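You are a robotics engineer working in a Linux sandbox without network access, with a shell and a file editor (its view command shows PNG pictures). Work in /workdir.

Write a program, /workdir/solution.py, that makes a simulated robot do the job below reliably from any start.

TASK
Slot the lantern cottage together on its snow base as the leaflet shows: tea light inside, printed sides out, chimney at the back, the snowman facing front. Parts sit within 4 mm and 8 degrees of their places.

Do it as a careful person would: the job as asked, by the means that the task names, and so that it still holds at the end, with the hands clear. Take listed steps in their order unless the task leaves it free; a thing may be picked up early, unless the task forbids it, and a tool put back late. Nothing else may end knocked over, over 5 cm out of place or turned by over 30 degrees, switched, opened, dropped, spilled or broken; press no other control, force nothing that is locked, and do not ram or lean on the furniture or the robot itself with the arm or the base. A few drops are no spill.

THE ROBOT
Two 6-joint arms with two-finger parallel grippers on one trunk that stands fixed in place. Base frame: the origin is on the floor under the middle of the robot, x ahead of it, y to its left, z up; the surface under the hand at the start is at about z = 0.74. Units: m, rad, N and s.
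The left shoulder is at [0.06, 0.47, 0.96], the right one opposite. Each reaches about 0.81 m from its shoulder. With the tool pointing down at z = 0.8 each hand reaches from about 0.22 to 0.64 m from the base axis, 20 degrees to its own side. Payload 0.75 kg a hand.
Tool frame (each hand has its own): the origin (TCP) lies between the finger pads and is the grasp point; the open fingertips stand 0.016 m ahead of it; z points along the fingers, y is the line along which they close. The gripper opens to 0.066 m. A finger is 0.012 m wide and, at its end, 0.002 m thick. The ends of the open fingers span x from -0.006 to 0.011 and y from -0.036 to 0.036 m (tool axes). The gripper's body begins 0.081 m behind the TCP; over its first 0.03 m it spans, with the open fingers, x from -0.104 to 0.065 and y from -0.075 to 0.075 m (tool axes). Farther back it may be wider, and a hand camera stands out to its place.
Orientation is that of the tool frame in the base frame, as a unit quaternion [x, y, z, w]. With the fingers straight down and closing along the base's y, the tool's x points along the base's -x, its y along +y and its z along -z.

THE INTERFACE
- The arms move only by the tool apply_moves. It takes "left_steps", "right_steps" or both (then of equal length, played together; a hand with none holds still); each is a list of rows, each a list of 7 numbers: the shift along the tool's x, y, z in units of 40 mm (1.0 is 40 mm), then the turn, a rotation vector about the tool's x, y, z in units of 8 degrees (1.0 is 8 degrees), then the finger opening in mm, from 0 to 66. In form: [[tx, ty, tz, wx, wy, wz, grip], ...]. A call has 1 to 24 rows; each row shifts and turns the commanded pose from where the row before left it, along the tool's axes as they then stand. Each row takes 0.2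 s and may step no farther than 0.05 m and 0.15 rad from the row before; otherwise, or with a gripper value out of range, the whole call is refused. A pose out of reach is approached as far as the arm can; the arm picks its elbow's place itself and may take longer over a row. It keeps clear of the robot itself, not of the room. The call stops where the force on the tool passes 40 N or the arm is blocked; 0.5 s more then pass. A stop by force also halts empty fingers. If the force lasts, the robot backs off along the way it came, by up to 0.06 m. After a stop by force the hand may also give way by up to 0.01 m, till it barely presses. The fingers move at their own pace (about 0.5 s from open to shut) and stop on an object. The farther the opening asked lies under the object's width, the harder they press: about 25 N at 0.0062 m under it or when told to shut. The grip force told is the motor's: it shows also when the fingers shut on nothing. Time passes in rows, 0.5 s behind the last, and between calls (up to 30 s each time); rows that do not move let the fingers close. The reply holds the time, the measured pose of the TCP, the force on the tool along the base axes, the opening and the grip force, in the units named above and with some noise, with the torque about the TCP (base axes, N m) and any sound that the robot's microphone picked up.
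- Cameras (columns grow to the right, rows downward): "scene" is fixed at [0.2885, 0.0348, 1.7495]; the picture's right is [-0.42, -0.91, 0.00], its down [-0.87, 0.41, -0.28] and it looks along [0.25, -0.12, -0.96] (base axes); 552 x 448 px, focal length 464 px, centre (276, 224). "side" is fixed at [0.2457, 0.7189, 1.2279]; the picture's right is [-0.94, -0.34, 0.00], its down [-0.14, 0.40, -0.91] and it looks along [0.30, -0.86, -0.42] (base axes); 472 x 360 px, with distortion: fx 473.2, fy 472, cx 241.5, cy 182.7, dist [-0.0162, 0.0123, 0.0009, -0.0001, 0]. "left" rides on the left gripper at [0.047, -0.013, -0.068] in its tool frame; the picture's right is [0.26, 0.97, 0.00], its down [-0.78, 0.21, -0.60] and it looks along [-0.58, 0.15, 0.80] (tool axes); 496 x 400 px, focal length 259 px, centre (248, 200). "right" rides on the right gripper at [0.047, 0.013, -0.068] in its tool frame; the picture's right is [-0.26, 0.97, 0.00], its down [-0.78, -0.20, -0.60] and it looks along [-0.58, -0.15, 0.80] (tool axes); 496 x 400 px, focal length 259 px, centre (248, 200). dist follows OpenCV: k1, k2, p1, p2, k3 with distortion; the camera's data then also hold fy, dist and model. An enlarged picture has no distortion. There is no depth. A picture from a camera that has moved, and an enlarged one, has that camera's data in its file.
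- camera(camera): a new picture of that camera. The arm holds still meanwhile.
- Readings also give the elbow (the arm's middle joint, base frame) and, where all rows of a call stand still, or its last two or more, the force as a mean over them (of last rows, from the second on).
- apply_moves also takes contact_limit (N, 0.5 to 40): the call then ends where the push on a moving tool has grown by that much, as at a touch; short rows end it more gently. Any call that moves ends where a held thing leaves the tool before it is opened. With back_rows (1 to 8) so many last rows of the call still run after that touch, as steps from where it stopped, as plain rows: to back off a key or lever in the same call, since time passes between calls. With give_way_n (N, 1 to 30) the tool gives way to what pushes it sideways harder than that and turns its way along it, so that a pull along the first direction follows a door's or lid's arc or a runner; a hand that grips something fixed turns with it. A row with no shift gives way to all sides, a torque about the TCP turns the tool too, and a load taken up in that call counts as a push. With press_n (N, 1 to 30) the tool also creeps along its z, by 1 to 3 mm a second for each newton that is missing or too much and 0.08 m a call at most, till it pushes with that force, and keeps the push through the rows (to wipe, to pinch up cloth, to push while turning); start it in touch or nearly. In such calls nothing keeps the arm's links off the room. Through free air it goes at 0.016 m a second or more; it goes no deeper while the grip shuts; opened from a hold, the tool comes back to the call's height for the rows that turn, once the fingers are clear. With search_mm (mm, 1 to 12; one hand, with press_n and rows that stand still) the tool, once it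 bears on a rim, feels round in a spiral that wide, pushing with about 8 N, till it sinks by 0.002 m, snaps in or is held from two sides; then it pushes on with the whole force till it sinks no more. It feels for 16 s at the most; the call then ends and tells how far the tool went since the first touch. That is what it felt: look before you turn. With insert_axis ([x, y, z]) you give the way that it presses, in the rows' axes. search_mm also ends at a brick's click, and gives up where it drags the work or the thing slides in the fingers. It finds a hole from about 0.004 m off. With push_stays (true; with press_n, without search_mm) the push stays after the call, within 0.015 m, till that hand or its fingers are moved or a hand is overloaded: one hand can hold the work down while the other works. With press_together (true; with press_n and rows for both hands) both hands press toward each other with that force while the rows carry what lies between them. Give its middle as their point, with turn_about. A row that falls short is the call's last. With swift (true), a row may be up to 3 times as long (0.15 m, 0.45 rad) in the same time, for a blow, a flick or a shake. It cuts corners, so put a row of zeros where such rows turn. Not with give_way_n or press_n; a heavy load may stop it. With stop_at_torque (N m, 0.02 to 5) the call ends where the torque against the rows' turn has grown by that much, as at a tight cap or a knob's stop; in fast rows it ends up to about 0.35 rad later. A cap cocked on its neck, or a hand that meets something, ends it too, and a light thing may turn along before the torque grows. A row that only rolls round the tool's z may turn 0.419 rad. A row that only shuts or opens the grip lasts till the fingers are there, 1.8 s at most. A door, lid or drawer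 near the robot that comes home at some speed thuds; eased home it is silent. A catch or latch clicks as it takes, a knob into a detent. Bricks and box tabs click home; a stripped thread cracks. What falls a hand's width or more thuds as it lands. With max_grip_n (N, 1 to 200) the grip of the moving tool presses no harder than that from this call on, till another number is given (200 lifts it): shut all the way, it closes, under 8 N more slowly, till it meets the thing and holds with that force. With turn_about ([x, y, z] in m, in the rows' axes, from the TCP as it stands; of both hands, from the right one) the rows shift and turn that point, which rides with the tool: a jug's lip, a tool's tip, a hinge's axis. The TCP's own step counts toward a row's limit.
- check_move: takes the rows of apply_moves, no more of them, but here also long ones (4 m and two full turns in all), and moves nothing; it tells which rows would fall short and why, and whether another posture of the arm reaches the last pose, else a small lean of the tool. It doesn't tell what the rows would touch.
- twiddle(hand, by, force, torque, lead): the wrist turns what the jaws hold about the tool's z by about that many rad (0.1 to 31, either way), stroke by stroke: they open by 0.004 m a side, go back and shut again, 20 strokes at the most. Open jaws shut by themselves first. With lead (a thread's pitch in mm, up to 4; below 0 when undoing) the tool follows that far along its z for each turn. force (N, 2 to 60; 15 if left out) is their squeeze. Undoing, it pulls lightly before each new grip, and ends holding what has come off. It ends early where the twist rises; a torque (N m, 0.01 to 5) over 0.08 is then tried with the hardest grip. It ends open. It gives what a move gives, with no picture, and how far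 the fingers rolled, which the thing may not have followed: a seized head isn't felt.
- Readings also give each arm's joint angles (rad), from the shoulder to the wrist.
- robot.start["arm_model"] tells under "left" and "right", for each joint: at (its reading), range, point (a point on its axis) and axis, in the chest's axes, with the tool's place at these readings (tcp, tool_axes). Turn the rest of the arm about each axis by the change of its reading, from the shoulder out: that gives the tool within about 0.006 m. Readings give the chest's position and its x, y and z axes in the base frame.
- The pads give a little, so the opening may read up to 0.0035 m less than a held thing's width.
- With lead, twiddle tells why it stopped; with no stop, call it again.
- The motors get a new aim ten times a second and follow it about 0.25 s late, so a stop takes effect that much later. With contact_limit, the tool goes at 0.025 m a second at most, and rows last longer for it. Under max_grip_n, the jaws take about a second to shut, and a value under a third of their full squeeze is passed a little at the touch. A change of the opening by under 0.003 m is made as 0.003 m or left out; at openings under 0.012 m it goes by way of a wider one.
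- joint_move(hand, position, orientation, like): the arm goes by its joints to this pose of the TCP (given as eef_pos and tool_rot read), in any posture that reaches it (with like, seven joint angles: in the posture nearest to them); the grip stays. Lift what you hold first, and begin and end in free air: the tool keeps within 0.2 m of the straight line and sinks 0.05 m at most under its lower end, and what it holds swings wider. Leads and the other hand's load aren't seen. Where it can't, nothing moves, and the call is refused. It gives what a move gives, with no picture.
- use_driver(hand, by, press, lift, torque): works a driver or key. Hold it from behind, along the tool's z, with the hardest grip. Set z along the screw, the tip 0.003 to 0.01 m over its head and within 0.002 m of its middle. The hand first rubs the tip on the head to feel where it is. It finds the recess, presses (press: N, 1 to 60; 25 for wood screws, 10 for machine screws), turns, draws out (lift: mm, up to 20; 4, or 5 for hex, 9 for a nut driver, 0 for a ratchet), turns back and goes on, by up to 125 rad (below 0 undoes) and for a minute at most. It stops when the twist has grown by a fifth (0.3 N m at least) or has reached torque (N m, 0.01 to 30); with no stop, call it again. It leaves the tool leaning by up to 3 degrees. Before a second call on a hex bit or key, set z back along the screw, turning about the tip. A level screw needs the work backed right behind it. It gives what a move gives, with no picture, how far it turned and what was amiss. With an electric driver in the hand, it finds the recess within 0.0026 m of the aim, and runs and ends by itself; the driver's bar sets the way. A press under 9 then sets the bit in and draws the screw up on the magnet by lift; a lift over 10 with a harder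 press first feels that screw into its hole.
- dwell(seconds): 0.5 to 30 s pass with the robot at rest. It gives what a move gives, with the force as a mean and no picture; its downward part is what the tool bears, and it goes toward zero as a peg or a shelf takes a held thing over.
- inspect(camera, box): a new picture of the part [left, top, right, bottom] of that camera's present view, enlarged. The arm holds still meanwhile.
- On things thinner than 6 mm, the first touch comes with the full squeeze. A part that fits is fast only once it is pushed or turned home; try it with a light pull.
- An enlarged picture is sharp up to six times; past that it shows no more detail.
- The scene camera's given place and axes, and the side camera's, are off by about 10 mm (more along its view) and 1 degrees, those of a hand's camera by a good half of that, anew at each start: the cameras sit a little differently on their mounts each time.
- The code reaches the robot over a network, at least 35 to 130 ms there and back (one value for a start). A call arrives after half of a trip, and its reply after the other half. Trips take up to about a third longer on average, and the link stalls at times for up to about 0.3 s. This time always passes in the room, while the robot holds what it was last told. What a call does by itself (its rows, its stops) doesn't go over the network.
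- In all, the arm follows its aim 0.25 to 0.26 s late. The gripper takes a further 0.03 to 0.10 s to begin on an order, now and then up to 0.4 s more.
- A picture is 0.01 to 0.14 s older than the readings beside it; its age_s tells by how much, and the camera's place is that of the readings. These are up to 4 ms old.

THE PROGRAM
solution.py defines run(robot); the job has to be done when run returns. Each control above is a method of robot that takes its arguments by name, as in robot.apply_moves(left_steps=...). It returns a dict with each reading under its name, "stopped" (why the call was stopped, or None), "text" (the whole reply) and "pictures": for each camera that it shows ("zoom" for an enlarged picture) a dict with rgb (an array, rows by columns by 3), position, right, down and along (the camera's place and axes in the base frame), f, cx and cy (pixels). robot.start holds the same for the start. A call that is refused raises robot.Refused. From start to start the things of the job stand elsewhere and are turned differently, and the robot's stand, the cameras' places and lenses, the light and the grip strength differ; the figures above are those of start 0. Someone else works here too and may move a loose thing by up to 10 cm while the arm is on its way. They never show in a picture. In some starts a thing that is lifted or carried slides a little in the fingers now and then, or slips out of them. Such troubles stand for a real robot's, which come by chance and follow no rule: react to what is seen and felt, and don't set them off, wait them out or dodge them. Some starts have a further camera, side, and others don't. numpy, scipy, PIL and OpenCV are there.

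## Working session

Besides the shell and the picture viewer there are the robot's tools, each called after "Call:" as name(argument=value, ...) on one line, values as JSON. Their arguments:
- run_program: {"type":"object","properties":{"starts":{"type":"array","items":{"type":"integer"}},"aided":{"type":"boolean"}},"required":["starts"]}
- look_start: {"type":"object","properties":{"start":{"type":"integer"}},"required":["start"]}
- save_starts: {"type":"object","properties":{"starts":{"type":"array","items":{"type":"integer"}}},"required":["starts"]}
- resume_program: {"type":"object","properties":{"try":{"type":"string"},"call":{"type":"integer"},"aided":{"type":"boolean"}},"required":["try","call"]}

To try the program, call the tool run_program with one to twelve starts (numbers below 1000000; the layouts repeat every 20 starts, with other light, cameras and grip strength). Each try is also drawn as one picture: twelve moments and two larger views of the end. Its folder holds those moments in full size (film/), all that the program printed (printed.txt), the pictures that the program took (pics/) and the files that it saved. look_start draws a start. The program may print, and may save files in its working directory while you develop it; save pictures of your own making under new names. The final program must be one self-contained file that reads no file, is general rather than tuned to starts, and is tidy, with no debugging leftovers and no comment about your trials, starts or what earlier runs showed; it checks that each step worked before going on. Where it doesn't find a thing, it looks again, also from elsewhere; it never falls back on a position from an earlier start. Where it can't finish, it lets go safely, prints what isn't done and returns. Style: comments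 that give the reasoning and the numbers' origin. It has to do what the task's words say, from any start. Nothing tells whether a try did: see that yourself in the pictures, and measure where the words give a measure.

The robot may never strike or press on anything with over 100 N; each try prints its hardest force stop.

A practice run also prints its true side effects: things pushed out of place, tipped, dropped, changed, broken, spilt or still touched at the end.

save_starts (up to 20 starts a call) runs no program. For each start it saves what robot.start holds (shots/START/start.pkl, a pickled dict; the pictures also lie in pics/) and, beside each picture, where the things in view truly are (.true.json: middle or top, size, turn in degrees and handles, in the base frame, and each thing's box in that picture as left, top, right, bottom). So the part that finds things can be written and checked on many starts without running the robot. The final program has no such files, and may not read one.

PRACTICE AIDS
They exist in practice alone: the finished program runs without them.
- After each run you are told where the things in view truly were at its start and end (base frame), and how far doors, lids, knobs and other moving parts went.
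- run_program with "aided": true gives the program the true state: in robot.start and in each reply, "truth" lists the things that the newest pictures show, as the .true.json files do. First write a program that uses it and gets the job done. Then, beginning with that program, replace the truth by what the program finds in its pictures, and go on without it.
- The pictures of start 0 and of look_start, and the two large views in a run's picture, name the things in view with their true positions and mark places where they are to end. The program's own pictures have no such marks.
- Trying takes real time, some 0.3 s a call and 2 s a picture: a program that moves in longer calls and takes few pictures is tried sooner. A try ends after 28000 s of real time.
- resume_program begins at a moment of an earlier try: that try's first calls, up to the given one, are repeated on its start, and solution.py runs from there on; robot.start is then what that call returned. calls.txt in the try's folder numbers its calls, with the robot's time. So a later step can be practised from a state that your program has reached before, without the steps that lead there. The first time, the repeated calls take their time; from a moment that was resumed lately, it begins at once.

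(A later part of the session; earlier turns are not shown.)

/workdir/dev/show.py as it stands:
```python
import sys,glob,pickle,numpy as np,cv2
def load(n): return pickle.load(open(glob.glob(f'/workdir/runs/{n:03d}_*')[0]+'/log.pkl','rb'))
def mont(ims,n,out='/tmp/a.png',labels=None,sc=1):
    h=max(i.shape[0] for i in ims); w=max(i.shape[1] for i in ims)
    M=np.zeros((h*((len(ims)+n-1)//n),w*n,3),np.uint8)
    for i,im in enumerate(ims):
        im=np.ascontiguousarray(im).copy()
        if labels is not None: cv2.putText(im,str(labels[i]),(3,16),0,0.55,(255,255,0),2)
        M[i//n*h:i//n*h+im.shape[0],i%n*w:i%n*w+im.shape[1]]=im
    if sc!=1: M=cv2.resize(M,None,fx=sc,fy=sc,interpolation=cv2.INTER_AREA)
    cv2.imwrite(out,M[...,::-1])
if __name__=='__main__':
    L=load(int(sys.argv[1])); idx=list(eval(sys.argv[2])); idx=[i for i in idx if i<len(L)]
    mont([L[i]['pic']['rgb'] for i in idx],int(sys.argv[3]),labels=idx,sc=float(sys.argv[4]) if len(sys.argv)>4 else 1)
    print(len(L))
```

```bash
cd /workdir; grep '\*\*\*' runs/mock2_/trace.txt | cut -c1-150; cut -c1-175 runs/022_start13/trace.txt | sed -n '12,80p' | grep -v '^  File\|^    '; cut -c1-175 runs/022_start2/trace.txt | sed -n '14,45p'; python3 - <<'E'
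import pickle,sys; sys.path.insert(0,'dev')
from show import *
L=pickle.load(open('runs/022_start13/log.pkl','rb')); M=pickle.load(open('runs/022_start2/log.pkl','rb'))
mont([L[i]['overlay'] for i in (12,13,20,21)]+[M[i]['overlay'] for i in (5,6,7,9)],4,sc=.75)
E
```

```text
*** travel TROUBLE there is no clear way for the right arm
*** EXC Trouble('there is no clear way for the right arm')
  set_grip c12 r 36 -> 36.0
  set_grip c14 r 12 -> 11.9
  calibrate c15 True [ 47.2  21.3 -66. ]
  #3 c16 r z1.0 ok 0.78/294 dh [ 7.7 -5.4  1.5  1.1  0.2 -2. ]
find c16 t16 chimney
  travel c17 l to [-228.6  486.4  232.6] err [ 1.7 -0.4  5.1 -0.8 -1.2 -0.5] t22
  travel c18 r to [-177.  -80.  250.] err [-1.9 -0.9 -1.4 -0.3  0.2  0.1] t23
  #4 c19 r z1.0 ok 0.84/372 dh [-0.7 -0.2  0.3 -0.  -0.1  0. ]
  #5 c20 search chimney True [-125.1  -70.2   18. ] [-0.0, -0.0, 1.0] 0
slide c20 t23 [405.9  96.5 747.8   0.   -0.1  -1. ]
  travel c21 r to [ -90. -280.   95.] err [ 3.4  1.7  1.3  0.5 -0.4 -0.2] t32
  #6 c22 r z1.0 ok 0.88/326 dh [ 5.2 -3.6 -0.3 -0.  -0.2  0. ]
  travel c24 l to [ -0.  331.   87.1] err [-3.6 -2.6 -6.5  0.4  1.  -0.2] t39
  #7 c25 l z1.0 ok 0.69/303 dh [ 1.   7.9  1.4  0.3 -1.7 -0.2]
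  #8 c35 l z1.0 ok 0.70/305 dh [0.4 1.4 0.9 0.  0.1 0.1]
  #9 c36 r z1.0 ok 0.83/315 dh [ 0.   0.  -0.6  0.   0.   0.3]
  slide c36 board [401.6  93.8 750.    0.2  -0.1  -1.4]
take c36 t57 tea light lean 0
  travel c38 l to [-103.9  165.    68. ] err [ 5.6 -0.6  2.9 -0.  -1.1  0.5] t67
  #10 c39 l z1.0 ok 0.75/201 dh [ 3.1  0.  -0.1 -0.  -0.3 -0.1] tea light 0.98/49 [-1.3 -0.3  0.  -0.  -0.1  0.1]
  set_grip c41 l 0 -> 34.0
  #11 c43 l z1.0 ok 0.70/151 dh [ 0.1  0.  -0.1 -0.  -0.1  0.1] tea light 0.90/53 [-0.3  0.2 -0.2 -0.2 -0.5  0. ]
seat c43 t74 tea light [24.8  0.2 14.5]
  travel c44 l to [25.8 -0.8 53.5] err [ 0.1  1.4 -3.5  0.5  0.3  0.3] t78
  #12 c45 l z1.0 ok 0.88/191 dh [ 0.2  0.4 -1.4  0.1  0.   0.1] tea light 0.71/17 [-0.   0.  -0.1  0.   0.1  0. ]
  #13 c47 l z2.8 ok 0.69/127 dh [-0.1  0.  -0.4  0.   0.  -0.1] tea light 0.46/33 [-0.3  0.2 -0.   0.2  0.5 -0. ]
  settle c53 False miss [-0.5  1.4 -0.5]
  sink c54 7.5 -> [26.  -2.  18.8] F [-5.5  6.4  6.5]
  sink c55 4.3 -> [26.2 -2.  18.5] F [ 2.9 -2.2 11.5]
  sink c56 4.0 -> [26.3 -2.  18. ] F [-4.7  6.1 11.8]
  #14 c58 l z2.8 ok 0.72/141 dh [-0.1  0.1 -0.   0.1  0.   0. ] tea light 0.39/28 [ 0.2 -0.1 -0.1 -1.2 -1.7 -0. ]
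  settle c63 True miss [-0.5  0.   0.9]
  sink c64 6.1 -> [24.9  0.5 17.2] F [-3.   2.3  1.7]
  sink c65 2.7 -> [24.4  1.  15.3] F [-6.5  7.   4.9]
  sink c66 3.3 -> [24.7  0.7 14.7] F [-6.1  7.1  7.6]
let_go c66 t106 err [ 0.9 -0.7 -0.2  1.5  1.6  0.3]
  set_grip c68 l 48 -> 47.9
  #15 c70 l z1.0 ok 0.91/225 dh [-0.1  0.1  0.1  0.  -0.   0.1] tea light 0.95/21 [-0.   0.2  0.1 -0.1  0.4  0. ]
  sits c70 tea light True [ 0.4  0.  -0.1  0.  -0.4 -0. ]
take c70 t110 door gable lean 0
  travel c71 l to [ 80. 180. 140.] err [ 2.8 -0.5  3.  -0.5 -0.5  0.2] t113
  #16 c72 l z1.0 ok 0.87/246 dh [-0.   0.7  0.1 -0.1  0.1 -0. ] door gable 0.90/47 [-0.2 -0.  -0.  -0.  -4.1  0. ]
  settle c74 True miss [-0.4  0.1  0.2]
  set_grip c75 l 0 -> 2.0
  #17 c77 l z1.0 ok 0.85/202 dh [ 0.3  0.2 -0.1  0.   0.1 -0. ] door gable 0.55/27 [ 0.4 -0.4 -0.2 -0.2 -0.3  0. ]
seat c77 t121 door gable [-6.1  0.4 14.5]
  travel c78 l to [ -6.2   0.2 116.6] err [ 4.8  0.   4.6 -0.1 -0.9  0.1] t126
  #18 c79 l z1.0 ok 0.90/225 dh [ 0.9 -0.2 -0.3  0.2 -0.   0. ] door gable 0.69/34 [-0.2 -0.1 -1.  -0.1 -0.1  0.4]
  #19 c81 l z2.8 ok 0.71/154 dh [ 0.   0.1  0.1  0.2 -0.1  0.2] door gable 0.65/74 [ 0.1  0.2  0.1 -0.1 -0.1  0.1]
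  settle c87 False miss [ 0.6 -0.6  0.6]
  sink c88 6.4 -> [-5.   0.8 16.7] F [-1.9  2.3  8.1]
  sink c89 6.2 -> [-2.5  0.2 16.3] F [-4.8  6.5 15.3]
  sink c90 5.8 -> [-3.5  0.1  8.5] F [-3.   5.3 13.5]
  sink c91 5.5 -> [-2.3  0.1  8.3] F [-4.   5.2 18.5]
  sink c92 3.0 -> [-1.6 -0.5  8.4] F [-3.9  5.4 19.4]
  sink c93 3.0 -> [ 1.6 -1.4  8. ] F [-3.8  7.7 22. ]
let_go c93 t145 err [-7.9  0.7 -2.5  0.9  0.4 -0.7]
  set_grip c95 l 15 -> 14.6
  #20 c97 l z1.0 ok 0.79/232 dh [ 0.1 -0.3  0.1 -0.  -0.  -0. ] door gable 0.38/10 [ 0.3  0.1  0.  -0.2  0.5  0.1]
  sits c97 door gable False [-0.7 -0.7  0.   0.2 -0.5 -0.1]
take c97 t149 door gable lean 0
  travel c98 l to [ -4.9   1.  141.5] err [ 0.1 -1.   2.7 -0.2 -0.2  0.2] t151
  #21 c99 l z1.0 ok 0.76/308 dh [ 0.2  0.   0.2 -0.  -0.   0. ] door gable 0.26/9 [ 0.  -0.  -0.   0.  -0.8  0.1]
*** take TROUBLE the door gable isn't where it was
Traceback (most recent call last):
find c16 t16 chimney
  travel c17 l to [-184.5  534.8  228. ] err [-2.2 -2.4 -1.7 -1.2 -0.4 -0.3] t23
  travel c18 r to [-177.  -80.  250.] err [-2.6 -0.1 -4.4 -0.2 -0.2 -0.2] t24
  #4 c19 r z1.0 ok 0.80/369 dh [ 0.4  0.3  0.3 -0.  -0.2  0. ]
  #5 c20 search chimney True [-182.1  -60.3    4.5] [-0.0, -0.0, 1.0] 3
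take c20 t24 chimney lean 0
  travel c21 r to [-182.2  -60.3   64.5] err [ 1.2  2.1  2.8 -0.1 -0.3 -0.5] t37
  #6 c22 r z1.0 ok 0.68/194 dh [ 4.6 -2.7 -0.9 -0.4 -0.1  0. ] chimney 0.69/20 [ 1.1 -2.5 -0.   0.   0.  -0.1]
  settle c24 True miss [-0.4 -0.9  1.1]
  set_grip c25 r 0 -> 15.0
  #7 c27 r z1.0 ok 0.67/121 dh [ 0.2 -0.1  0.2  0.  -0.  -0.1] chimney 0.28/11 [-0.1 -0.2 -0.5  0.2  0.  -0.1]
*** take TROUBLE the chimney isn't in the hand
  set_grip c28 r 38 -> 38.0
find c28 t47 chimney
  travel c29 r to [-223.9  -63.2  250. ] err [-4.1 -0.8  0.1 -0.   0.2  0.7] t52
  #8 c30 r z1.0 ok 0.80/304 dh [ 0.8  1.2  0.4 -0.1  0.1  0.2]
  #9 c31 search chimney True [-184.3  -59.1    4.5] [-0.0, -0.0, 1.0] 3
take c31 t52 chimney lean 0
  travel c32 r to [-184.3  -59.1   64.5] err [ 1.6  1.2  0.1 -0.1 -0.2 -0.1] t60
  #10 c33 r z1.0 ok 0.69/180 dh [ 0.6 -0.6 -0.1  0.1  0.2 -0.3] chimney 0.72/21 [ 0.8 -3.1 -0.   0.1  0.  -0.2]
  settle c36 True miss [-0.2  0.2  0.4]
  set_grip c37 r 0 -> 15.0
  #11 c39 r z1.0 ok 0.66/123 dh [-0.5  0.3 -0.2  0.  -0.  -0. ] chimney 0.27/10 [-0.1 -1.4 -0.9 -0.4  0.   0. ]
*** take TROUBLE the chimney isn't in the hand
  set_grip c40 r 38 -> 38.0
find c40 t72 chimney
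  travel c41 r to [-226.8  -64.9  250. ] err [-4.3  0.9 -1.2  0.4  0.4  0.5] t77
  #12 c42 r z1.0 ok 0.73/299 dh [ 0.6  0.9  0.2 -0.2  0.1 -0. ]
  #13 c43 search chimney True [-188.   -61.5    4.5] [-0.0, -0.0, 1.0] 6
take c43 t77 chimney lean 0
```

View /tmp/a.png

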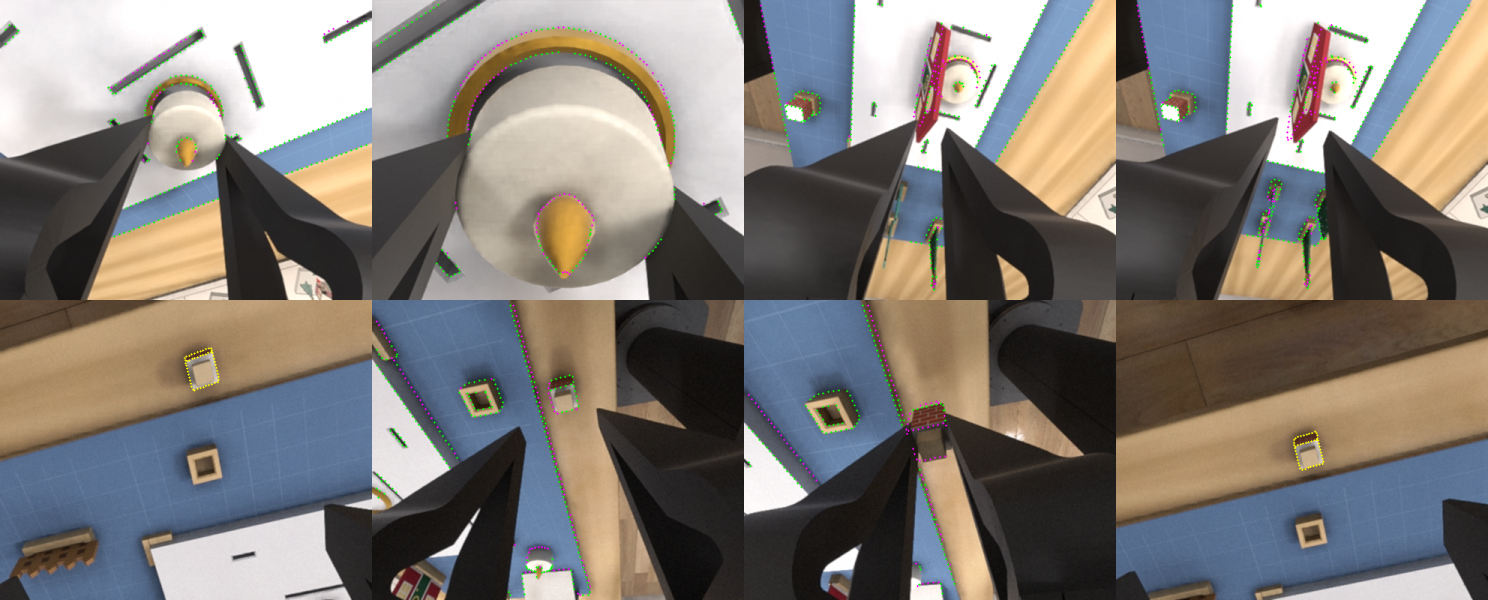

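```bash
cd /workdir; wc -l dev/*.py; cat dev/p1_geom.py dev/p2_shape.py dev/p3_model.py
```

```text
    49 dev/dv.py
    20 dev/e1.py
    25 dev/e2.py
    17 dev/e3.py
    18 dev/e4.py
     7 dev/e5.py
     5 dev/ed.py
    89 dev/hooks.py
    58 dev/lib0.py
    65 dev/mock.py
    14 dev/mont.py
    17 dev/old_p3.py
     5 dev/ov.py
    65 dev/p1_geom.py
    80 dev/p2_shape.py
   136 dev/p3_model.py
   321 dev/p4_vision.py
    44 dev/p5_link.py
   281 dev/p6_arm.py
   324 dev/p7_scene.py
   294 dev/p8_skills.py
   140 dev/p9_job.py
    13 dev/plot.py
   113 dev/pm.py
    15 dev/show.py
  2215 total
import itertools

import cv2
import numpy as np
from scipy.spatial import cKDTree
from scipy.spatial.transform import Rotation

# ---------------------------------------------------------------------------------------------
# Poses. Lengths are in mm throughout; metres appear only where the robot is read.
# ---------------------------------------------------------------------------------------------

X_AXIS, Y_AXIS, Z_AXIS = np.eye(3)
DEG = np.pi / 180


def unit(v):
    v = np.asarray(v, float)
    return v / np.linalg.norm(v)


def frame(rot=np.eye(3), at=(0, 0, 0)):
    pose = np.eye(4)
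    pose[:3, :3], pose[:3, 3] = rot, at
    return pose


def shift(x=0.0, y=0.0, z=0.0):
    return frame(at=(x, y, z))


def turn(axis, degrees):
    return frame(Rotation.from_rotvec(unit(axis) * degrees * DEG).as_matrix())


def inverse(pose):
    return frame(pose[:3, :3].T, -pose[:3, :3].T @ pose[:3, 3])


def apply(pose, points):
    return np.asarray(points, float) @ pose[:3, :3].T + pose[:3, 3]


def to_pose(six):
    """A pose from a shift (mm) and a rotation vector (degrees)."""
    return frame(Rotation.from_rotvec(np.asarray(six[3:], float) * DEG).as_matrix(), six[:3])


def to_six(pose):
    return np.r_[pose[:3, 3], Rotation.from_matrix(pose[:3, :3]).as_rotvec() / DEG]


def squared_up(pose):
    """The nearest pose whose axes are exactly at right angles; readings come rounded."""
    u, _, vt = np.linalg.svd(pose[:3, :3])
    return frame(u @ vt, pose[:3, 3])


def heading(v):
    return np.arctan2(v[1], v[0]) / DEG


def wrap(degrees, period=360):
    return (degrees + period / 2) % period - period / 2


# ---------------------------------------------------------------------------------------------
# Solids made of flat coloured faces.
# ---------------------------------------------------------------------------------------------

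class Shape:
    """Faces are loops that run anticlockwise as seen from outside; further loops are holes."""

    def __init__(self):
        self.loops, self.colours, self.normals, self.offsets = [], [], [], []
        self._edges = self._points = None

    def face(self, loop, colour, holes=()):
        loop = np.asarray(loop, float)
        normal = np.cross(loop, np.roll(loop, -1, 0)).sum(0)
        if np.linalg.norm(normal) > 1e-6:
            self.loops.append([loop] + [np.asarray(h, float) for h in holes])
            self.colours.append(colour)
            self.normals.append(unit(normal))
            self.offsets.append(unit(normal) @ loop.mean(0))
        return self

    def band(self, low, high, colour):
        """The faces between two loops with equally many corners."""
        for i in range(len(low)):
            self.face([low[i - 1], low[i], high[i], high[i - 1]], colour)
        return self

    def prism(self, low, high, colour, top=None, bottom=None, holes=()):
        self.band(low, high, colour).face(high, top or colour, holes)
        return self.face(low[::-1], bottom or colour)

    def add(self, other, pose=np.eye(4)):
        for loops, colour in zip(other.loops, other.colours):
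            self.face(apply(pose, loops[0]), colour, [apply(pose, h) for h in loops[1:]])
        return self

    def edges(self):
        """Every edge once, as an array of end point pairs."""
        if self._edges is None:
            found = {}
            for loop in (loop for loops in self.loops for loop in loops):
                for a, b in zip(loop, np.roll(loop, 1, 0)):
                    found[tuple(sorted([tuple(a.round(2)), tuple(b.round(2))]))] = (a, b)
            self._edges = np.array(list(found.values()))
        return self._edges

    def points(self, pitch=6):
        """Points all over the surface, to measure distances with."""
        if self._points is None:
            found = []
            for loop in (loops[0] for loops in self.loops):
                middle = loop.mean(0)
                for a, b in zip(loop - middle, np.roll(loop, 1, 0) - middle):
                    along, out = (np.linspace(0, 1, int(d / pitch) + 2) for d in np.linalg.norm([b - a, a], axis=1))
                    found.append((middle + out[:, None, None] * (a + along[:, None] * (b - a))).reshape(-1, 3))
            found = np.concatenate(found)
            self._points = found[np.unique(np.rint(found / (0.7 * pitch)), axis=0, return_index=True)[1]]
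        return self._points


def rect(dx, dy, z, x=0.0, y=0.0):
    return np.array([[x + i * dx / 2, y + j * dy / 2, z] for i, j in ((-1, -1), (1, -1), (1, 1), (-1, 1))])


def circle(radius, z, x=0.0, y=0.0, corners=24):
    a = np.arange(corners) * 2 * np.pi / corners
    return np.c_[x + radius * np.cos(a), y + radius * np.sin(a), np.full(corners, z)]


def block(dx, dy, z0, z1, colour, x=0.0, y=0.0, **more):
    return Shape().prism(rect(dx, dy, z0, x, y), rect(dx, dy, z1, x, y), colour, **more)


def sink_slot(shape, dx, dy, top, floor, rim, inside, x=0.0, y=0.0):
    """Adds the faces of a slot with a 1 mm chamfer and returns its mouth."""
    mouth, throat, foot = rect(dx + 2, dy + 2, top, x, y), rect(dx, dy, top - 1, x, y), rect(dx, dy, floor, x, y)
    shape.band(mouth, throat, rim).band(throat, foot, inside).face(foot, inside)
    return mouth


# ---------------------------------------------------------------------------------------------
# The kit. Sizes and colours are measured from close pictures, places follow the leaflet's plan.
# The board's frame has its origin on the board's top under the middle of the snow base; x runs
# to the back and y to the left. Where the board and the loose things lie is found by looking.
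# ---------------------------------------------------------------------------------------------

WHITE, BLUE, GOLD, TAN = (210, 210, 212), (70, 98, 140), (200, 158, 58), (172, 140, 98)
WOOD, DARK, BLACK, SHADE = (185, 152, 105), (85, 85, 88), (36, 36, 36), (90, 70, 48)
RED, GREEN, TEAL, BROWN = (158, 28, 42), (24, 76, 44), (52, 146, 136), (150, 96, 48)
CREAM, FLAME, STAR, CLAY, BRICK = (225, 222, 210), (215, 150, 50), (190, 160, 40), (160, 105, 88), (150, 70, 55)
HARDBOARD, GREY, PALE = (125, 90, 58), (140, 142, 148), (180, 180, 180)

TABLE_Z, RACK_TOP, BASE_TOP = -10.0, 13.0, 14.5
BOARD_LOW, BOARD_HIGH = np.array([-160.0, -340.0]), np.array([120.0, 340.0])
TAB, SLOT_WIDTH, SLOT_PLAY = 9.0, 3.6, 0.7  # a tab's height; a slot's width and its extra length
RING_X, SOCKET_X, SOCKET_TOP, PEG = 25.0, 24.0, 60.0, 9.5
CHIMNEY_RACK = (-125.0, -70.0)

# For each plate: its rack (x, y) and the width of what stands in the rack's slot.
RACKS = {"door gable": (80, 180, 56), "back gable": (80, 285, 44), "right wall": (0, 190, 36),
         "left wall": (0, 285, 36), "tall fir foot": (80, -185, 20), "short fir foot": (0, -185, 20),
         "tall fir top": (80, -280, 54), "short fir top": (0, -280, 46), "snowman": (-90, -280, 16),
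         "fence": (-90, -190, 40)}

# The base's slots (x, y) and the turn that brings the print, which faces front in the rack, outside.
SLOTS = {"door gable": (-6.5, 0, 0), "back gable": (56.5, 0, 180), "right wall": (25, -40.5, 90),
         "left wall": (25, 40.5, -90), "tall fir foot": (25, 88, 0), "short fir foot": (15, -88, 0),
         "snowman": (-52, -55, 0), "fence": (-55, 60, 0)}

# Half of each plate's outline (y, z) from its shoulder up. A fir's foot has its slit at the top,
# and its top has it at the bottom.
GABLE, WALL = [(42, 0), (42, 61), (0, 96)], [(29, 0), (29, 60)]
OUTLINES = {
    "door gable": GABLE, "back gable": GABLE, "right wall": WALL, "left wall": WALL,
    "tall fir foot": [(27, 0), (27, 9.5), (17.3, 31), (21.6, 31), (11.4, 55), (2.8, 55), (1.8, 54), (1.8, 28)],
    "short fir foot": [(23, 0), (23, 7), (14.5, 24.4), (18.4, 24.4), (9.8, 43), (2.8, 43), (1.8, 42), (1.8, 21.6)],
    "tall fir top": [(1.8, 29.5), (1.8, 1), (2.8, 0), (27, 0), (27, 10.3), (17.3, 32), (21.6, 32), (10.8, 57.4),
                     (14.6, 57.4), (3.2, 78.8)],
    "short fir top": [(1.8, 23.5), (1.8, 1), (2.8, 0), (23, 0), (23, 8.7), (14.9, 25.4), (18.4, 25.4), (9.4, 45.4),
                      (12.6, 45.4), (3.2, 58.8)],
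    "snowman": [(11.2, 0), (11.2, 1), (13.9, 4.8), (15.1, 10.9), (13.8, 17.2), (7.8, 24.2), (10.1, 30.9),
                (9.4, 35.3), (7.6, 37.5), (7.6, 49)],
    "fence": [(32, 0), (32, 27), (28, 31), (24, 27), (24, 22), (18, 22), (18, 27), (14, 31), (10, 27), (10, 22),
              (4, 22), (4, 27), (0, 31)]}
STAR_OUTLINE = [(9.1, 0), (6.5, 7.1), (10.1, 12.2), (3.8, 13.1), (0, 18.2)]


def slab(half, x0, x1, rim, front=None, back=None):
    """A mirrored outline (y, z), drawn out along x."""
    outline = np.array(list(half) + [(-y, z) for y, z in half[::-1] if y], float)
    low, high = (np.c_[np.full(len(outline), x), outline] for x in (x0, x1))
    return Shape().prism(low, high, rim, top=back, bottom=front)


def plate_shape(name):
    """A 3 mm plate. Its origin is the middle of its shoulder, and its print faces -x."""
    outline, tab = OUTLINES[name], RACKS[name][2] / 2
    colour = GREEN if "tall" in name else TEAL if "short" in name else {"snowman": PALE, "fence": BROWN}.get(name, RED)
    if name in SLOTS:
        return slab([(tab, -TAB), (tab, 0)] + outline, -1.5, 1.5, colour, back=colour if "fir" in name else TAN)
    star = slab(STAR_OUTLINE, -1.5, 1.5, colour, STAR, STAR)
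    return slab(outline, -1.5, 1.5, colour).add(star, shift(z=outline[-1][1]))


def holder(size, hole, z0, z1, floor, colour, x, y):
    """A block with a chamfered hole."""
    shape = Shape()
    mouth = sink_slot(shape, *hole, z1, floor, colour, SHADE, x, y)
    return shape.prism(rect(*size, z0, x, y), rect(*size, z1, x, y), colour, holes=[mouth])


def board_shape():
    shape = block(*(BOARD_HIGH - BOARD_LOW), TABLE_Z, 0, HARDBOARD, *(BOARD_HIGH + BOARD_LOW) / 2, top=BLUE)
    for i, j in ((-1, -1), (-1, 1), (1, -1), (1, 1)):  # the corner blocks that hold the base
        shape.add(block(4.2, 22.4, 0, 8.2, TAN, i * 78.1, j * 116))
        shape.add(block(18.2, 4.2, 0, 8.2, TAN, i * 66.9, j * 125.1))
    for x, y, width in RACKS.values():
        shape.add(holder((15.6, width + 13.7), (SLOT_WIDTH, width + SLOT_PLAY), 0, RACK_TOP, 3, TAN, x, y))
    return shape.add(holder((19.8, 19.8), (11.8, 11.8), 0, RACK_TOP, 3, TAN, *CHIMNEY_RACK))


def base_shape():
    shape, mouths = Shape(), []
    for name, (x, y, yaw) in SLOTS.items():
        size = (SLOT_WIDTH, RACKS[name][2] + SLOT_PLAY)[::-1 if yaw % 180 else 1]
        mouths.append(sink_slot(shape, *size, BASE_TOP, BASE_TOP - 10, (185, 185, 188), DARK, x, y))
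    shape.prism(rect(150, 244, 0), rect(150, 244, BASE_TOP), GREY, top=WHITE, holes=mouths)
    ring = [circle(r, BASE_TOP + z, RING_X) for r, z in ((22.4, 0), (22.4, 4), (19.5, 4), (19, 3.5), (19, 0))]
    for outer, inner in zip(ring, ring[1:]):
        shape.band(outer, inner, GOLD)
    return shape


def roof_shape():
    """Its origin lies midway between the eaves, and its ridge runs along x, to the chimney's socket."""
    shape = slab([(0, 41.9), (50, 0), (50, 4.2), (0, 45.8)], -40, 40, WHITE)
    shape.add(block(49, 3, 43, 59.7, GOLD, -11.5))
    return shape.add(holder((19.8, 19.8), (11.8, 11.8), 34, SOCKET_TOP, SOCKET_TOP - 11, CLAY, SOCKET_X, 0))


def tea_light_shape():
    shape = Shape().prism(circle(18, 0), circle(18, 17), CREAM)
    flame = [circle(r, z, corners=8) for r, z in ((2.5, 17), (4.7, 22), (3.5, 28), (0.5, 34))]
    for low, high in zip(flame, flame[1:]):
        shape.band(low, high, FLAME)
    return shape


def chimney_shape():
    """Its origin is where the peg leaves the body."""
    return block(16, 16, 0, 29 - PEG, BRICK, top=WHITE, bottom=WHITE).add(block(11, 11, -PEG, 0, TAN))


# The gripper, in the tool's frame. A finger is given by its sections: z, the range of x, how far
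# its inner face recedes on the -x side, and its thickness.
FINGERTIP = 16.0
FINGER = [(16, -5, 5, 0, 1.6), (-14, -15.8, 10.6, 3, 15.4), (-30, -21, 15, 4.5, 23), (-40, -25, 21, 5.5, 26),
          (-62, -32, 21, 7.7, 26)]


def finger_shape(sign, sections):
    loops = [np.array([[x0, sign * y, z], [x1, sign * y / 6, z], [x1, sign * t, z], [x0, sign * t, z]])[::sign]
             for z, x0, x1, y, t in sections]
    shape = Shape().face(loops[0], BLACK).face(loops[-1][::-1], BLACK)
    for high, low in zip(loops, loops[1:]):
        for i in range(4):  # its sides are twisted, so each is made of two triangles
            shape.face([low[i - 1], low[i], high[i]], BLACK).face([low[i - 1], high[i], high[i - 1]], BLACK)
    return shape


def wrist_shape():
    """The finger rail, the housing on one side of it and the camera on the other."""
    shape = block(60, 150, -125, -81, BLACK, -5).add(block(104, 64, -140, -81, BLACK, -52))
    return shape.add(block(40, 64, -110, -56, BLACK, 45))
```

```bash
cd /workdir; cat dev/p4_vision.py dev/p5_link.py
```

```text
# ---------------------------------------------------------------------------------------------
# Seeing: the models are drawn into a picture's view, their edges are sought along their normals,
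# and the poses of cameras and parts are fitted to what is found.
# ---------------------------------------------------------------------------------------------

class Node:
    """A pose relative to a parent (None: the board), and perhaps a shape that rides with it."""

    def __init__(self, pose=np.eye(4), parent=None, shape=None, name="", sharp=True):
        self.pose, self.parent, self.shape, self.name = pose.copy(), parent, shape, name
        self.sharp = sharp  # False: it hides what lies behind it, but its edges aren't used

    def world(self):
        return self.pose if self.parent is None else self.parent.world() @ self.pose

    def attach(self, parent):
        self.pose = self.world() if parent is None else inverse(parent.world()) @ self.world()
        self.parent = parent

    def rides_on(self, node):
        return self is node or (self.parent is not None and self.parent.rides_on(node))


def features(rgb):
    """Brightness and two colour axes from the logs of the channels. Differences of these don't
    depend on exposure or colour cast. Brightness counts less, as shadows change it most."""
    r, g, b = np.moveaxis(np.log(np.asarray(rgb, np.float32) + 14), -1, 0)
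    return np.stack([(r + g + b) * 0.25, (r - b) * 0.7, (r + b - 2 * g) * 0.5], -1).astype(np.float32)


def sample(image, uv):
    uv = np.asarray(uv, np.float32)
    flat = uv.reshape(-1, 2)
    count = len(flat)
    flat = np.pad(flat, ((0, -count % 1000), (0, 0))).reshape(-1, 1000, 2)  # remap limits each side
    got = cv2.remap(image, flat, None, cv2.INTER_LINEAR, borderMode=cv2.BORDER_REPLICATE)
    return got.reshape(-1, 3)[:count].reshape(*uv.shape[:-1], 3)


def edge_score(step, expected):
    """From 0 to 1: how well a measured step of the features agrees with the expected one."""
    size = np.linalg.norm(expected, axis=-1)
    along = (step * expected).sum(-1) / size
    across = np.sqrt(np.maximum((step * step).sum(-1) - along * along, 0))
    return np.clip((along - 0.7 * across) / (0.55 * size), 0, 1)


class Picture:
    NEAR = 8.0

    def __init__(self, data, camera):
        self.rgb, self.camera = np.asarray(data["rgb"])[..., :3], camera
        self.f = float(data["f"])
        self.centre = np.array([data["cx"], data["cy"]]) - 0.5  # to the index of the pixel's middle
        self.size = np.array(self.rgb.shape[1::-1])
        self.backdrop = WOOD  # what shows where no model does
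        self._smoothed = {}

    def without_colours(self):
        """Each pixel's strongest channel: black things then stand out alike from all others."""
        self.rgb, self.backdrop = np.repeat(self.rgb.max(-1, keepdims=True), 3, -1), (130, 130, 130)
        return self

    def smoothed(self, sigma):
        if sigma not in self._smoothed:
            self._smoothed[sigma] = cv2.GaussianBlur(self.rgb.astype(np.float32), (0, 0), sigma)
        return self._smoothed[sigma]

    def pixel(self, points):
        """Pixels of points that are given in the camera's frame."""
        return points[..., :2] / points[..., 2:] * self.f + self.centre

    def project(self, points):
        return self.pixel(apply(inverse(self.camera.world()), points))

    def at_height(self, uv, z):
        """The points of the plane at this height that the pixels show."""
        camera = self.camera.world()
        rays = np.concatenate([(uv - self.centre) / self.f, np.ones_like(uv[..., :1])], -1) @ camera[:3, :3].T
        return camera[:3, 3] + rays * (z - camera[2, 3]) / np.minimum(rays[..., 2:], -1e-3)

    def inside(self, uv, margin=0):
        return ((uv >= margin) & (uv <= self.size - 1 - margin)).all(-1)

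    def clipped(self, loop):
        """The part of a loop that lies in front of the camera."""
        if loop[:, 2].min() >= self.NEAR:
            return loop
        out = []
        for a, b in zip(np.roll(loop, 1, 0), loop):
            if (a[2] < self.NEAR) != (b[2] < self.NEAR):
                out.append(a + (b - a) * (self.NEAR - a[2]) / (b[2] - a[2]))
            if b[2] >= self.NEAR:
                out.append(b)
        return np.array(out).reshape(-1, 3)

    def sees(self, points):
        """False if these camera-frame points all lie beyond one border of the view."""
        low, high = -self.centre / self.f, (self.size - self.centre) / self.f
        xy, z = points[:, :2], points[:, 2:]
        return not ((xy < low * z).all(0).any() or (xy > high * z).all(0).any())

    def draw(self, bodies):
        """Which face each pixel shows, and for each face its body, plane and features."""
        width, height = self.size
        ids, nearness = np.zeros((height, width), np.int32), np.zeros((height, width), np.float32)
        rays_u = ((np.arange(width) - self.centre[0]) / self.f).astype(np.float32)
        rays_v = ((np.arange(height) - self.centre[1]) / self.f).astype(np.float32)
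        owners, planes, colours = [-1], [[0, 0, 0, -1e9]], [self.backdrop]
        to_camera = inverse(self.camera.world())
        for index, body in enumerate(bodies):
            world = body.world()
            pose, shape = to_camera @ world, body.shape
            if not self.sees(apply(pose, shape.edges().reshape(-1, 3))):
                continue
            normals = np.array(shape.normals) @ pose[:3, :3].T
            offsets = np.array(shape.offsets) + normals @ pose[:3, 3]
            light = 0.64 + 0.36 * np.maximum(np.array(shape.normals) @ world[2, :3], 0)  # from above
            for k in np.flatnonzero(offsets < -0.01):
                loops = [self.clipped(apply(pose, loop)) for loop in shape.loops[k]]
                if len(loops[0]) < 3:
                    continue
                loops = [self.pixel(loop) for loop in loops if len(loop) > 2]
                u0, v0 = np.maximum(np.floor(loops[0].min(0)), 0).astype(int)
                u1, v1 = np.minimum(np.ceil(loops[0].max(0)) + 1, self.size).astype(int)
                if u0 >= u1 or v0 >= v1:
                    continue
                mask = np.zeros((v1 - v0, u1 - u0), np.uint8)
                cv2.fillPoly(mask, [np.rint((loop - (u0, v0)) * 8).astype(np.int32) for loop in loops], 1, shift=3)
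                a, b, c = (normals[k] / offsets[k]).astype(np.float32)
                near = a * rays_u[u0:u1] + b * rays_v[v0:v1, None] + c
                shown = (mask > 0) & (near > nearness[v0:v1, u0:u1])
                nearness[v0:v1, u0:u1][shown] = near[shown]
                ids[v0:v1, u0:u1][shown] = len(owners)
                owners.append(index)
                planes.append([*normals[k], offsets[k]])
                colours.append(np.array(shape.colours[k]) * light[k])
        return ids, np.array(owners), np.array(planes, float), np.array(colours, float)

    def misfit(self, bodies, cast=0):
        """How each pixel differs from the drawn models, and the index of the body that it shows."""
        ids, owners, _, colours = self.draw(bodies)
        return features(self.smoothed(0.8)) - features(colours)[ids] - cast, owners[ids]

    def spread_over(self, ends, pose, spacing):
        """Places on the edges, evenly spaced in the picture and clear of its border, and their ways."""
        seen = apply(pose, ends)
        low, high = (4 - self.centre) / self.f, (self.size - 5 - self.centre) / self.f
        room = np.concatenate([seen[..., :2] - low * seen[..., 2:], high * seen[..., 2:] - seen[..., :2],
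                               seen[..., 2:] - 2 * self.NEAR], -1)
        a, b = room[:, 0], room[:, 1]
        cut = a / np.where(a == b, 1e-9, a - b)
        first, last = np.where(a < 0, cut, 0).max(1), np.where(b < 0, cut, 1).min(1)
        keep = (first < last) & ~((a < 0) & (b < 0)).any(1)
        way = (ends[:, 1] - ends[:, 0])[keep]
        ends = ends[keep, :1] + way[:, None] * np.c_[first, last][keep, :, None]
        seen = apply(pose, ends)
        span = np.linalg.norm(np.diff(self.pixel(seen), axis=1)[:, 0], axis=1)
        counts = np.rint(span / spacing + 0.2).astype(int)
        which = np.repeat(np.arange(len(ends)), counts)
        part = (np.arange(len(which)) - np.repeat(np.cumsum(counts) - counts, counts) + 0.5) / counts[which]
        near, far = seen[which, 0, 2], seen[which, 1, 2]
        part = (part * near / (part * near + (1 - part) * far))[:, None]
        way = way / np.linalg.norm(way, axis=1)[:, None]
        return ends[which, 0] * (1 - part) + ends[which, 1] * part, way[which]

    def marks(self, bodies, spacing=7):
        """Points on the visible edges: their body, their place and way on it, the expected step."""
        ids, owners, planes, colours = self.draw(bodies)
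        looks = features(colours)
        to_camera = inverse(self.camera.world())
        out = []
        for index, body in enumerate(bodies):
            if not body.sharp or index not in owners:
                continue
            pose = to_camera @ body.world()
            place, way = self.spread_over(body.shape.edges(), pose, spacing)
            points, uv, normal = self.trace(pose, place, way)
            sides = [ids[tuple(np.rint(uv + s * normal).astype(int).T[::-1])] for s in (-1.8, 1.8)]
            gaps = [(planes[s, :3] * points).sum(1) - planes[s, 3] for s in sides]
            # Visible: in front of what is drawn on both sides, and on a face of its own on one.
            keep = (gaps[0] > -0.05) & (gaps[1] > -0.05)
            keep &= np.any([(owners[s] == index) & (g < 0.05) for s, g in zip(sides, gaps)], 0)
            step = looks[sides[1]] - looks[sides[0]]
            keep &= np.linalg.norm(step, axis=1) > 0.33  # weaker steps are lost in the shading
            out.append((body, place[keep], way[keep], step[keep]))
        return [mark for mark in out if len(mark[1])]

    def trace(self, pose, place, way):
        points = apply(pose, place)
        uv = self.pixel(points)
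        along = self.pixel(points + 0.01 * way @ pose[:3, :3].T) - uv
        along /= np.linalg.norm(along, axis=1)[:, None] + 1e-12
        return points, uv, along[:, ::-1] * (-1, 1)

    def traced(self, body, place, way):
        return self.trace(inverse(self.camera.world()) @ body.world(), place, way)

    def seek(self, uv, normal, step, reach):
        """The offset along each normal to the best fitting edge within reach, and its score."""
        line = np.arange(-reach - 3, reach + 4)
        colours = sample(self.smoothed(0.8), uv[:, None] + line[:, None] * normal[:, None])
        profile = features(colours)
        score = edge_score(profile[:, 4:] - profile[:, :-4], step[:, None])
        slope = np.linalg.norm(colours[:, 3:-1] - colours[:, 1:-3], axis=-1)  # logs would shift its peak
        before, here, after = slope[:, :-2], slope[:, 1:-1], slope[:, 2:]
        offsets = line[3:-3]
        score = score[:, 1:-1] * ((here >= before) & (here > after))
        score *= self.inside(uv[:, None] + offsets[:, None] * normal[:, None], 2)
        best = np.argmax(score * np.exp(-0.7 * (offsets / reach) ** 2), axis=1)
        rows = np.arange(len(uv))
        before, here, after = before[rows, best], here[rows, best], after[rows, best]
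        fine = 0.5 * (after - before) / np.maximum(2 * here - before - after, 1e-6)
        return offsets[best] + np.clip(fine, -0.5, 0.5), score[rows, best]

    def agreement(self, uv, normal, step, offsets, sigma):
        """The mean edge score of the marks when they are moved by each of the offsets."""
        image, at = features(self.smoothed(sigma)), uv + offsets[:, None]
        gap = (1.3 * sigma + 0.7) * normal
        score = edge_score(sample(image, at + gap) - sample(image, at - gap), step)
        return (score * self.inside(at, 2)).mean(1)

    def best_shift(self, marks, reach, rolls=(0,)):
        """The shift (px) and the turn about the picture's centre that suit the marks best."""
        traced = [self.traced(*mark[:3]) for mark in marks]
        uv, normal = (np.concatenate([t[i] for t in traced]) for i in (1, 2))
        step = np.concatenate([mark[3] for mark in marks])
        uv, normal, step = (a[::len(a) // 260 + 1] for a in (uv, normal, step))
        pitch = max(2, int(round(reach / 16)))
        line = np.arange(-(reach // pitch), reach // pitch + 1) * pitch
        offsets = np.stack(np.meshgrid(line, line), -1).reshape(-1, 2)
        liking = 1 - 0.1 * (np.linalg.norm(offsets, axis=1) / reach) ** 2
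        results = []
        for roll in rolls:
            rot = turn(Z_AXIS, roll)[:2, :2]
            scores = liking * self.agreement((uv - self.centre) @ rot.T + self.centre, normal @ rot.T,
                                             step, offsets, 0.7 * pitch)
            results.append((scores.max(), roll, *offsets[scores.argmax()]))
        _, roll, du, dv = max(results)
        return np.array([du, dv]), roll, uv.mean(0)

    def aim_camera(self, bodies, reach, rolls=(0,)):
        """A coarse search: turns the camera so that the fixed edges fall on those in the picture."""
        marks = [m for m in self.marks(bodies) if not m[0].rides_on(self.camera)]
        if marks:
            move, roll, middle = self.best_shift(marks, reach, rolls)
            rolled = turn(Z_AXIS, roll)
            old = unit(apply(rolled, [*(middle - self.centre), self.f]))
            new = unit([*(old[:2] / old[2] * self.f + move), self.f])
            swing = frame(Rotation.from_rotvec(np.cross(old, new)).as_matrix())
            self.camera.pose = self.camera.pose @ inverse(swing @ rolled)


class Fit:
    """Fits the poses of some nodes to the edges in some pictures.

    free maps each node to its uncertainty before the fit: six sigmas (mm, degrees) along and about
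    its own axes, or a covariance. reaches are the distances (px) over which edges are sought, one
    for each round. prior gives the expected poses where they differ from the starting ones.
    """

    def __init__(self, pictures, bodies, free, reaches=(10, 5, 3), prior=None):
        self.picture, self.free = pictures[0], list(free)
        expected = [(prior or {}).get(node, node.pose).copy() for node in self.free]
        spreads = [np.asarray(s, float) for s in free.values()]
        stiffness = [np.linalg.inv(s if s.ndim == 2 else np.diag(s ** 2)) for s in spreads]
        for reach in reaches:
            self.matches = []
            for picture in pictures:
                for body, place, way, step in picture.marks(bodies):
                    _, uv, normal = picture.traced(body, place, way)
                    offset, score = picture.seek(uv, normal, step, reach)
                    self.matches.append((picture, body, place, way, uv + offset[:, None] * normal, score))
            for width in np.geomspace(1.5 * reach, max(0.5 * reach, 1.6), 5):
                self.improve(expected, stiffness, width)

    def misses(self, picture, body, place, way, found):
        points, uv, normal = picture.traced(body, place, way)
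        return points, normal, ((found - uv) * normal).sum(1)

    def improve(self, expected, stiffness, width):
        """One Gauss-Newton step with Tukey's weights, which drop misses beyond width (px)."""
        size = 6 * len(self.free)
        matrix, pull = np.zeros((size, size)), np.zeros(size)
        for k, node in enumerate(self.free):
            own = slice(6 * k, 6 * k + 6)
            matrix[own, own] += stiffness[k]
            pull[own] += stiffness[k] @ to_six(inverse(node.pose) @ expected[k])
        for picture, body, place, way, found, score in self.matches:
            points, normal, miss = self.misses(picture, body, place, way, found)
            depth = points[:, 2:]
            slope = picture.f / depth * np.c_[normal, -(normal * points[:, :2] / depth).sum(1)]
            rows = np.zeros((len(miss), size))
            for k, node in enumerate(self.free):
                sign = int(body.rides_on(node)) - int(picture.camera.rides_on(node))
                if sign:
                    to_node = inverse(node.world()) @ picture.camera.world()
                    push = slope @ to_node[:3, :3].T
                    rows[:, 6 * k:6 * k + 6] = sign * np.c_[push, np.cross(apply(to_node, points), push) * DEG]
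            # Neighbouring marks err alike, so each counts as good to 1.5 px only.
            weight = score * np.maximum(1 - (miss / width) ** 2, 0) ** 2 / 1.5 ** 2
            matrix += rows.T @ (rows * weight[:, None])
            pull += rows.T @ (weight * miss)
        self.covariance = np.linalg.inv(matrix)
        for node, change in zip(self.free, (self.covariance @ pull).reshape(-1, 6)):
            node.pose = node.pose @ to_pose(change)

    def spread(self, node):
        k = 6 * self.free.index(node)
        return self.covariance[k:k + 6, k:k + 6]

    def support(self, bodies=None, picture=None):
        """The share of the expected edge marks that were found in place, and their number."""
        hits = total = 0
        for match in self.matches:
            if (bodies is None or match[1] in bodies) and picture in (None, match[0]):
                hits += int(((np.abs(self.misses(*match[:5])[2]) < 1.5) & (match[5] > 0.25)).sum())
                total += len(match[5])
        return hits / max(total, 1), hits


# ---------------------------------------------------------------------------------------------
# An arm's kinematics, from the robot's own model. Joint angles are in degrees.
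# ---------------------------------------------------------------------------------------------

def gap_between(start, end):
    """The shift and the turn from one pose to another, in the axes that both are given in."""
    return np.r_[end[:3, 3] - start[:3, 3], to_six(end @ inverse(start))[3:]]


def moved_by(pose, gap):
    return frame(to_pose(gap)[:3, :3] @ pose[:3, :3], pose[:3, 3] + gap[:3])


class Linkage:
    def __init__(self, model, chest):
        self.used = [i for i, axis in enumerate(model["axis"]) if any(axis)]
        self.zero = np.array(model["at"])[self.used] / DEG
        self.limits = np.array(model["range"])[self.used] / DEG
        self.points = apply(chest, 1000 * np.array(model["point"])[self.used])
        self.axes = np.array([unit(model["axis"][i]) for i in self.used]) @ chest[:3, :3].T
        self.tool = squared_up(chest @ frame(np.array(model["tool_axes"]).T, 1000 * np.array(model["tcp"])))
        self.shoulder = self.points[1]

    def forward(self, joints):
        """The tool's pose, and how it shifts and turns for a degree of each joint."""
        turns = Rotation.from_rotvec(self.axes * (joints - self.zero)[:, None] * DEG).as_matrix()
        chain, axes, points = np.eye(4), [], []
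        for axis, point, rot in zip(self.axes, self.points, turns):
            axes.append(chain[:3, :3] @ axis)
            points.append(apply(chain, point))
            chain = chain @ frame(rot, point - rot @ point)
        tool = chain @ self.tool
        return tool, np.c_[np.cross(axes, tool[:3, 3] - np.array(points)) * DEG, axes].T

    def solve(self, pose, joints):
        """The joint angles near the given ones that reach the pose, or None."""
        for _ in range(40):
            tool, slopes = self.forward(joints)
            gap = gap_between(tool, pose)
            if np.abs(gap).max() < 0.005:
                return joints
            step = np.linalg.solve(slopes.T @ slopes + 1e-3 * np.eye(6), slopes.T @ gap)
            joints = joints + step * min(1, 20 / np.abs(step).max())
        return None
```

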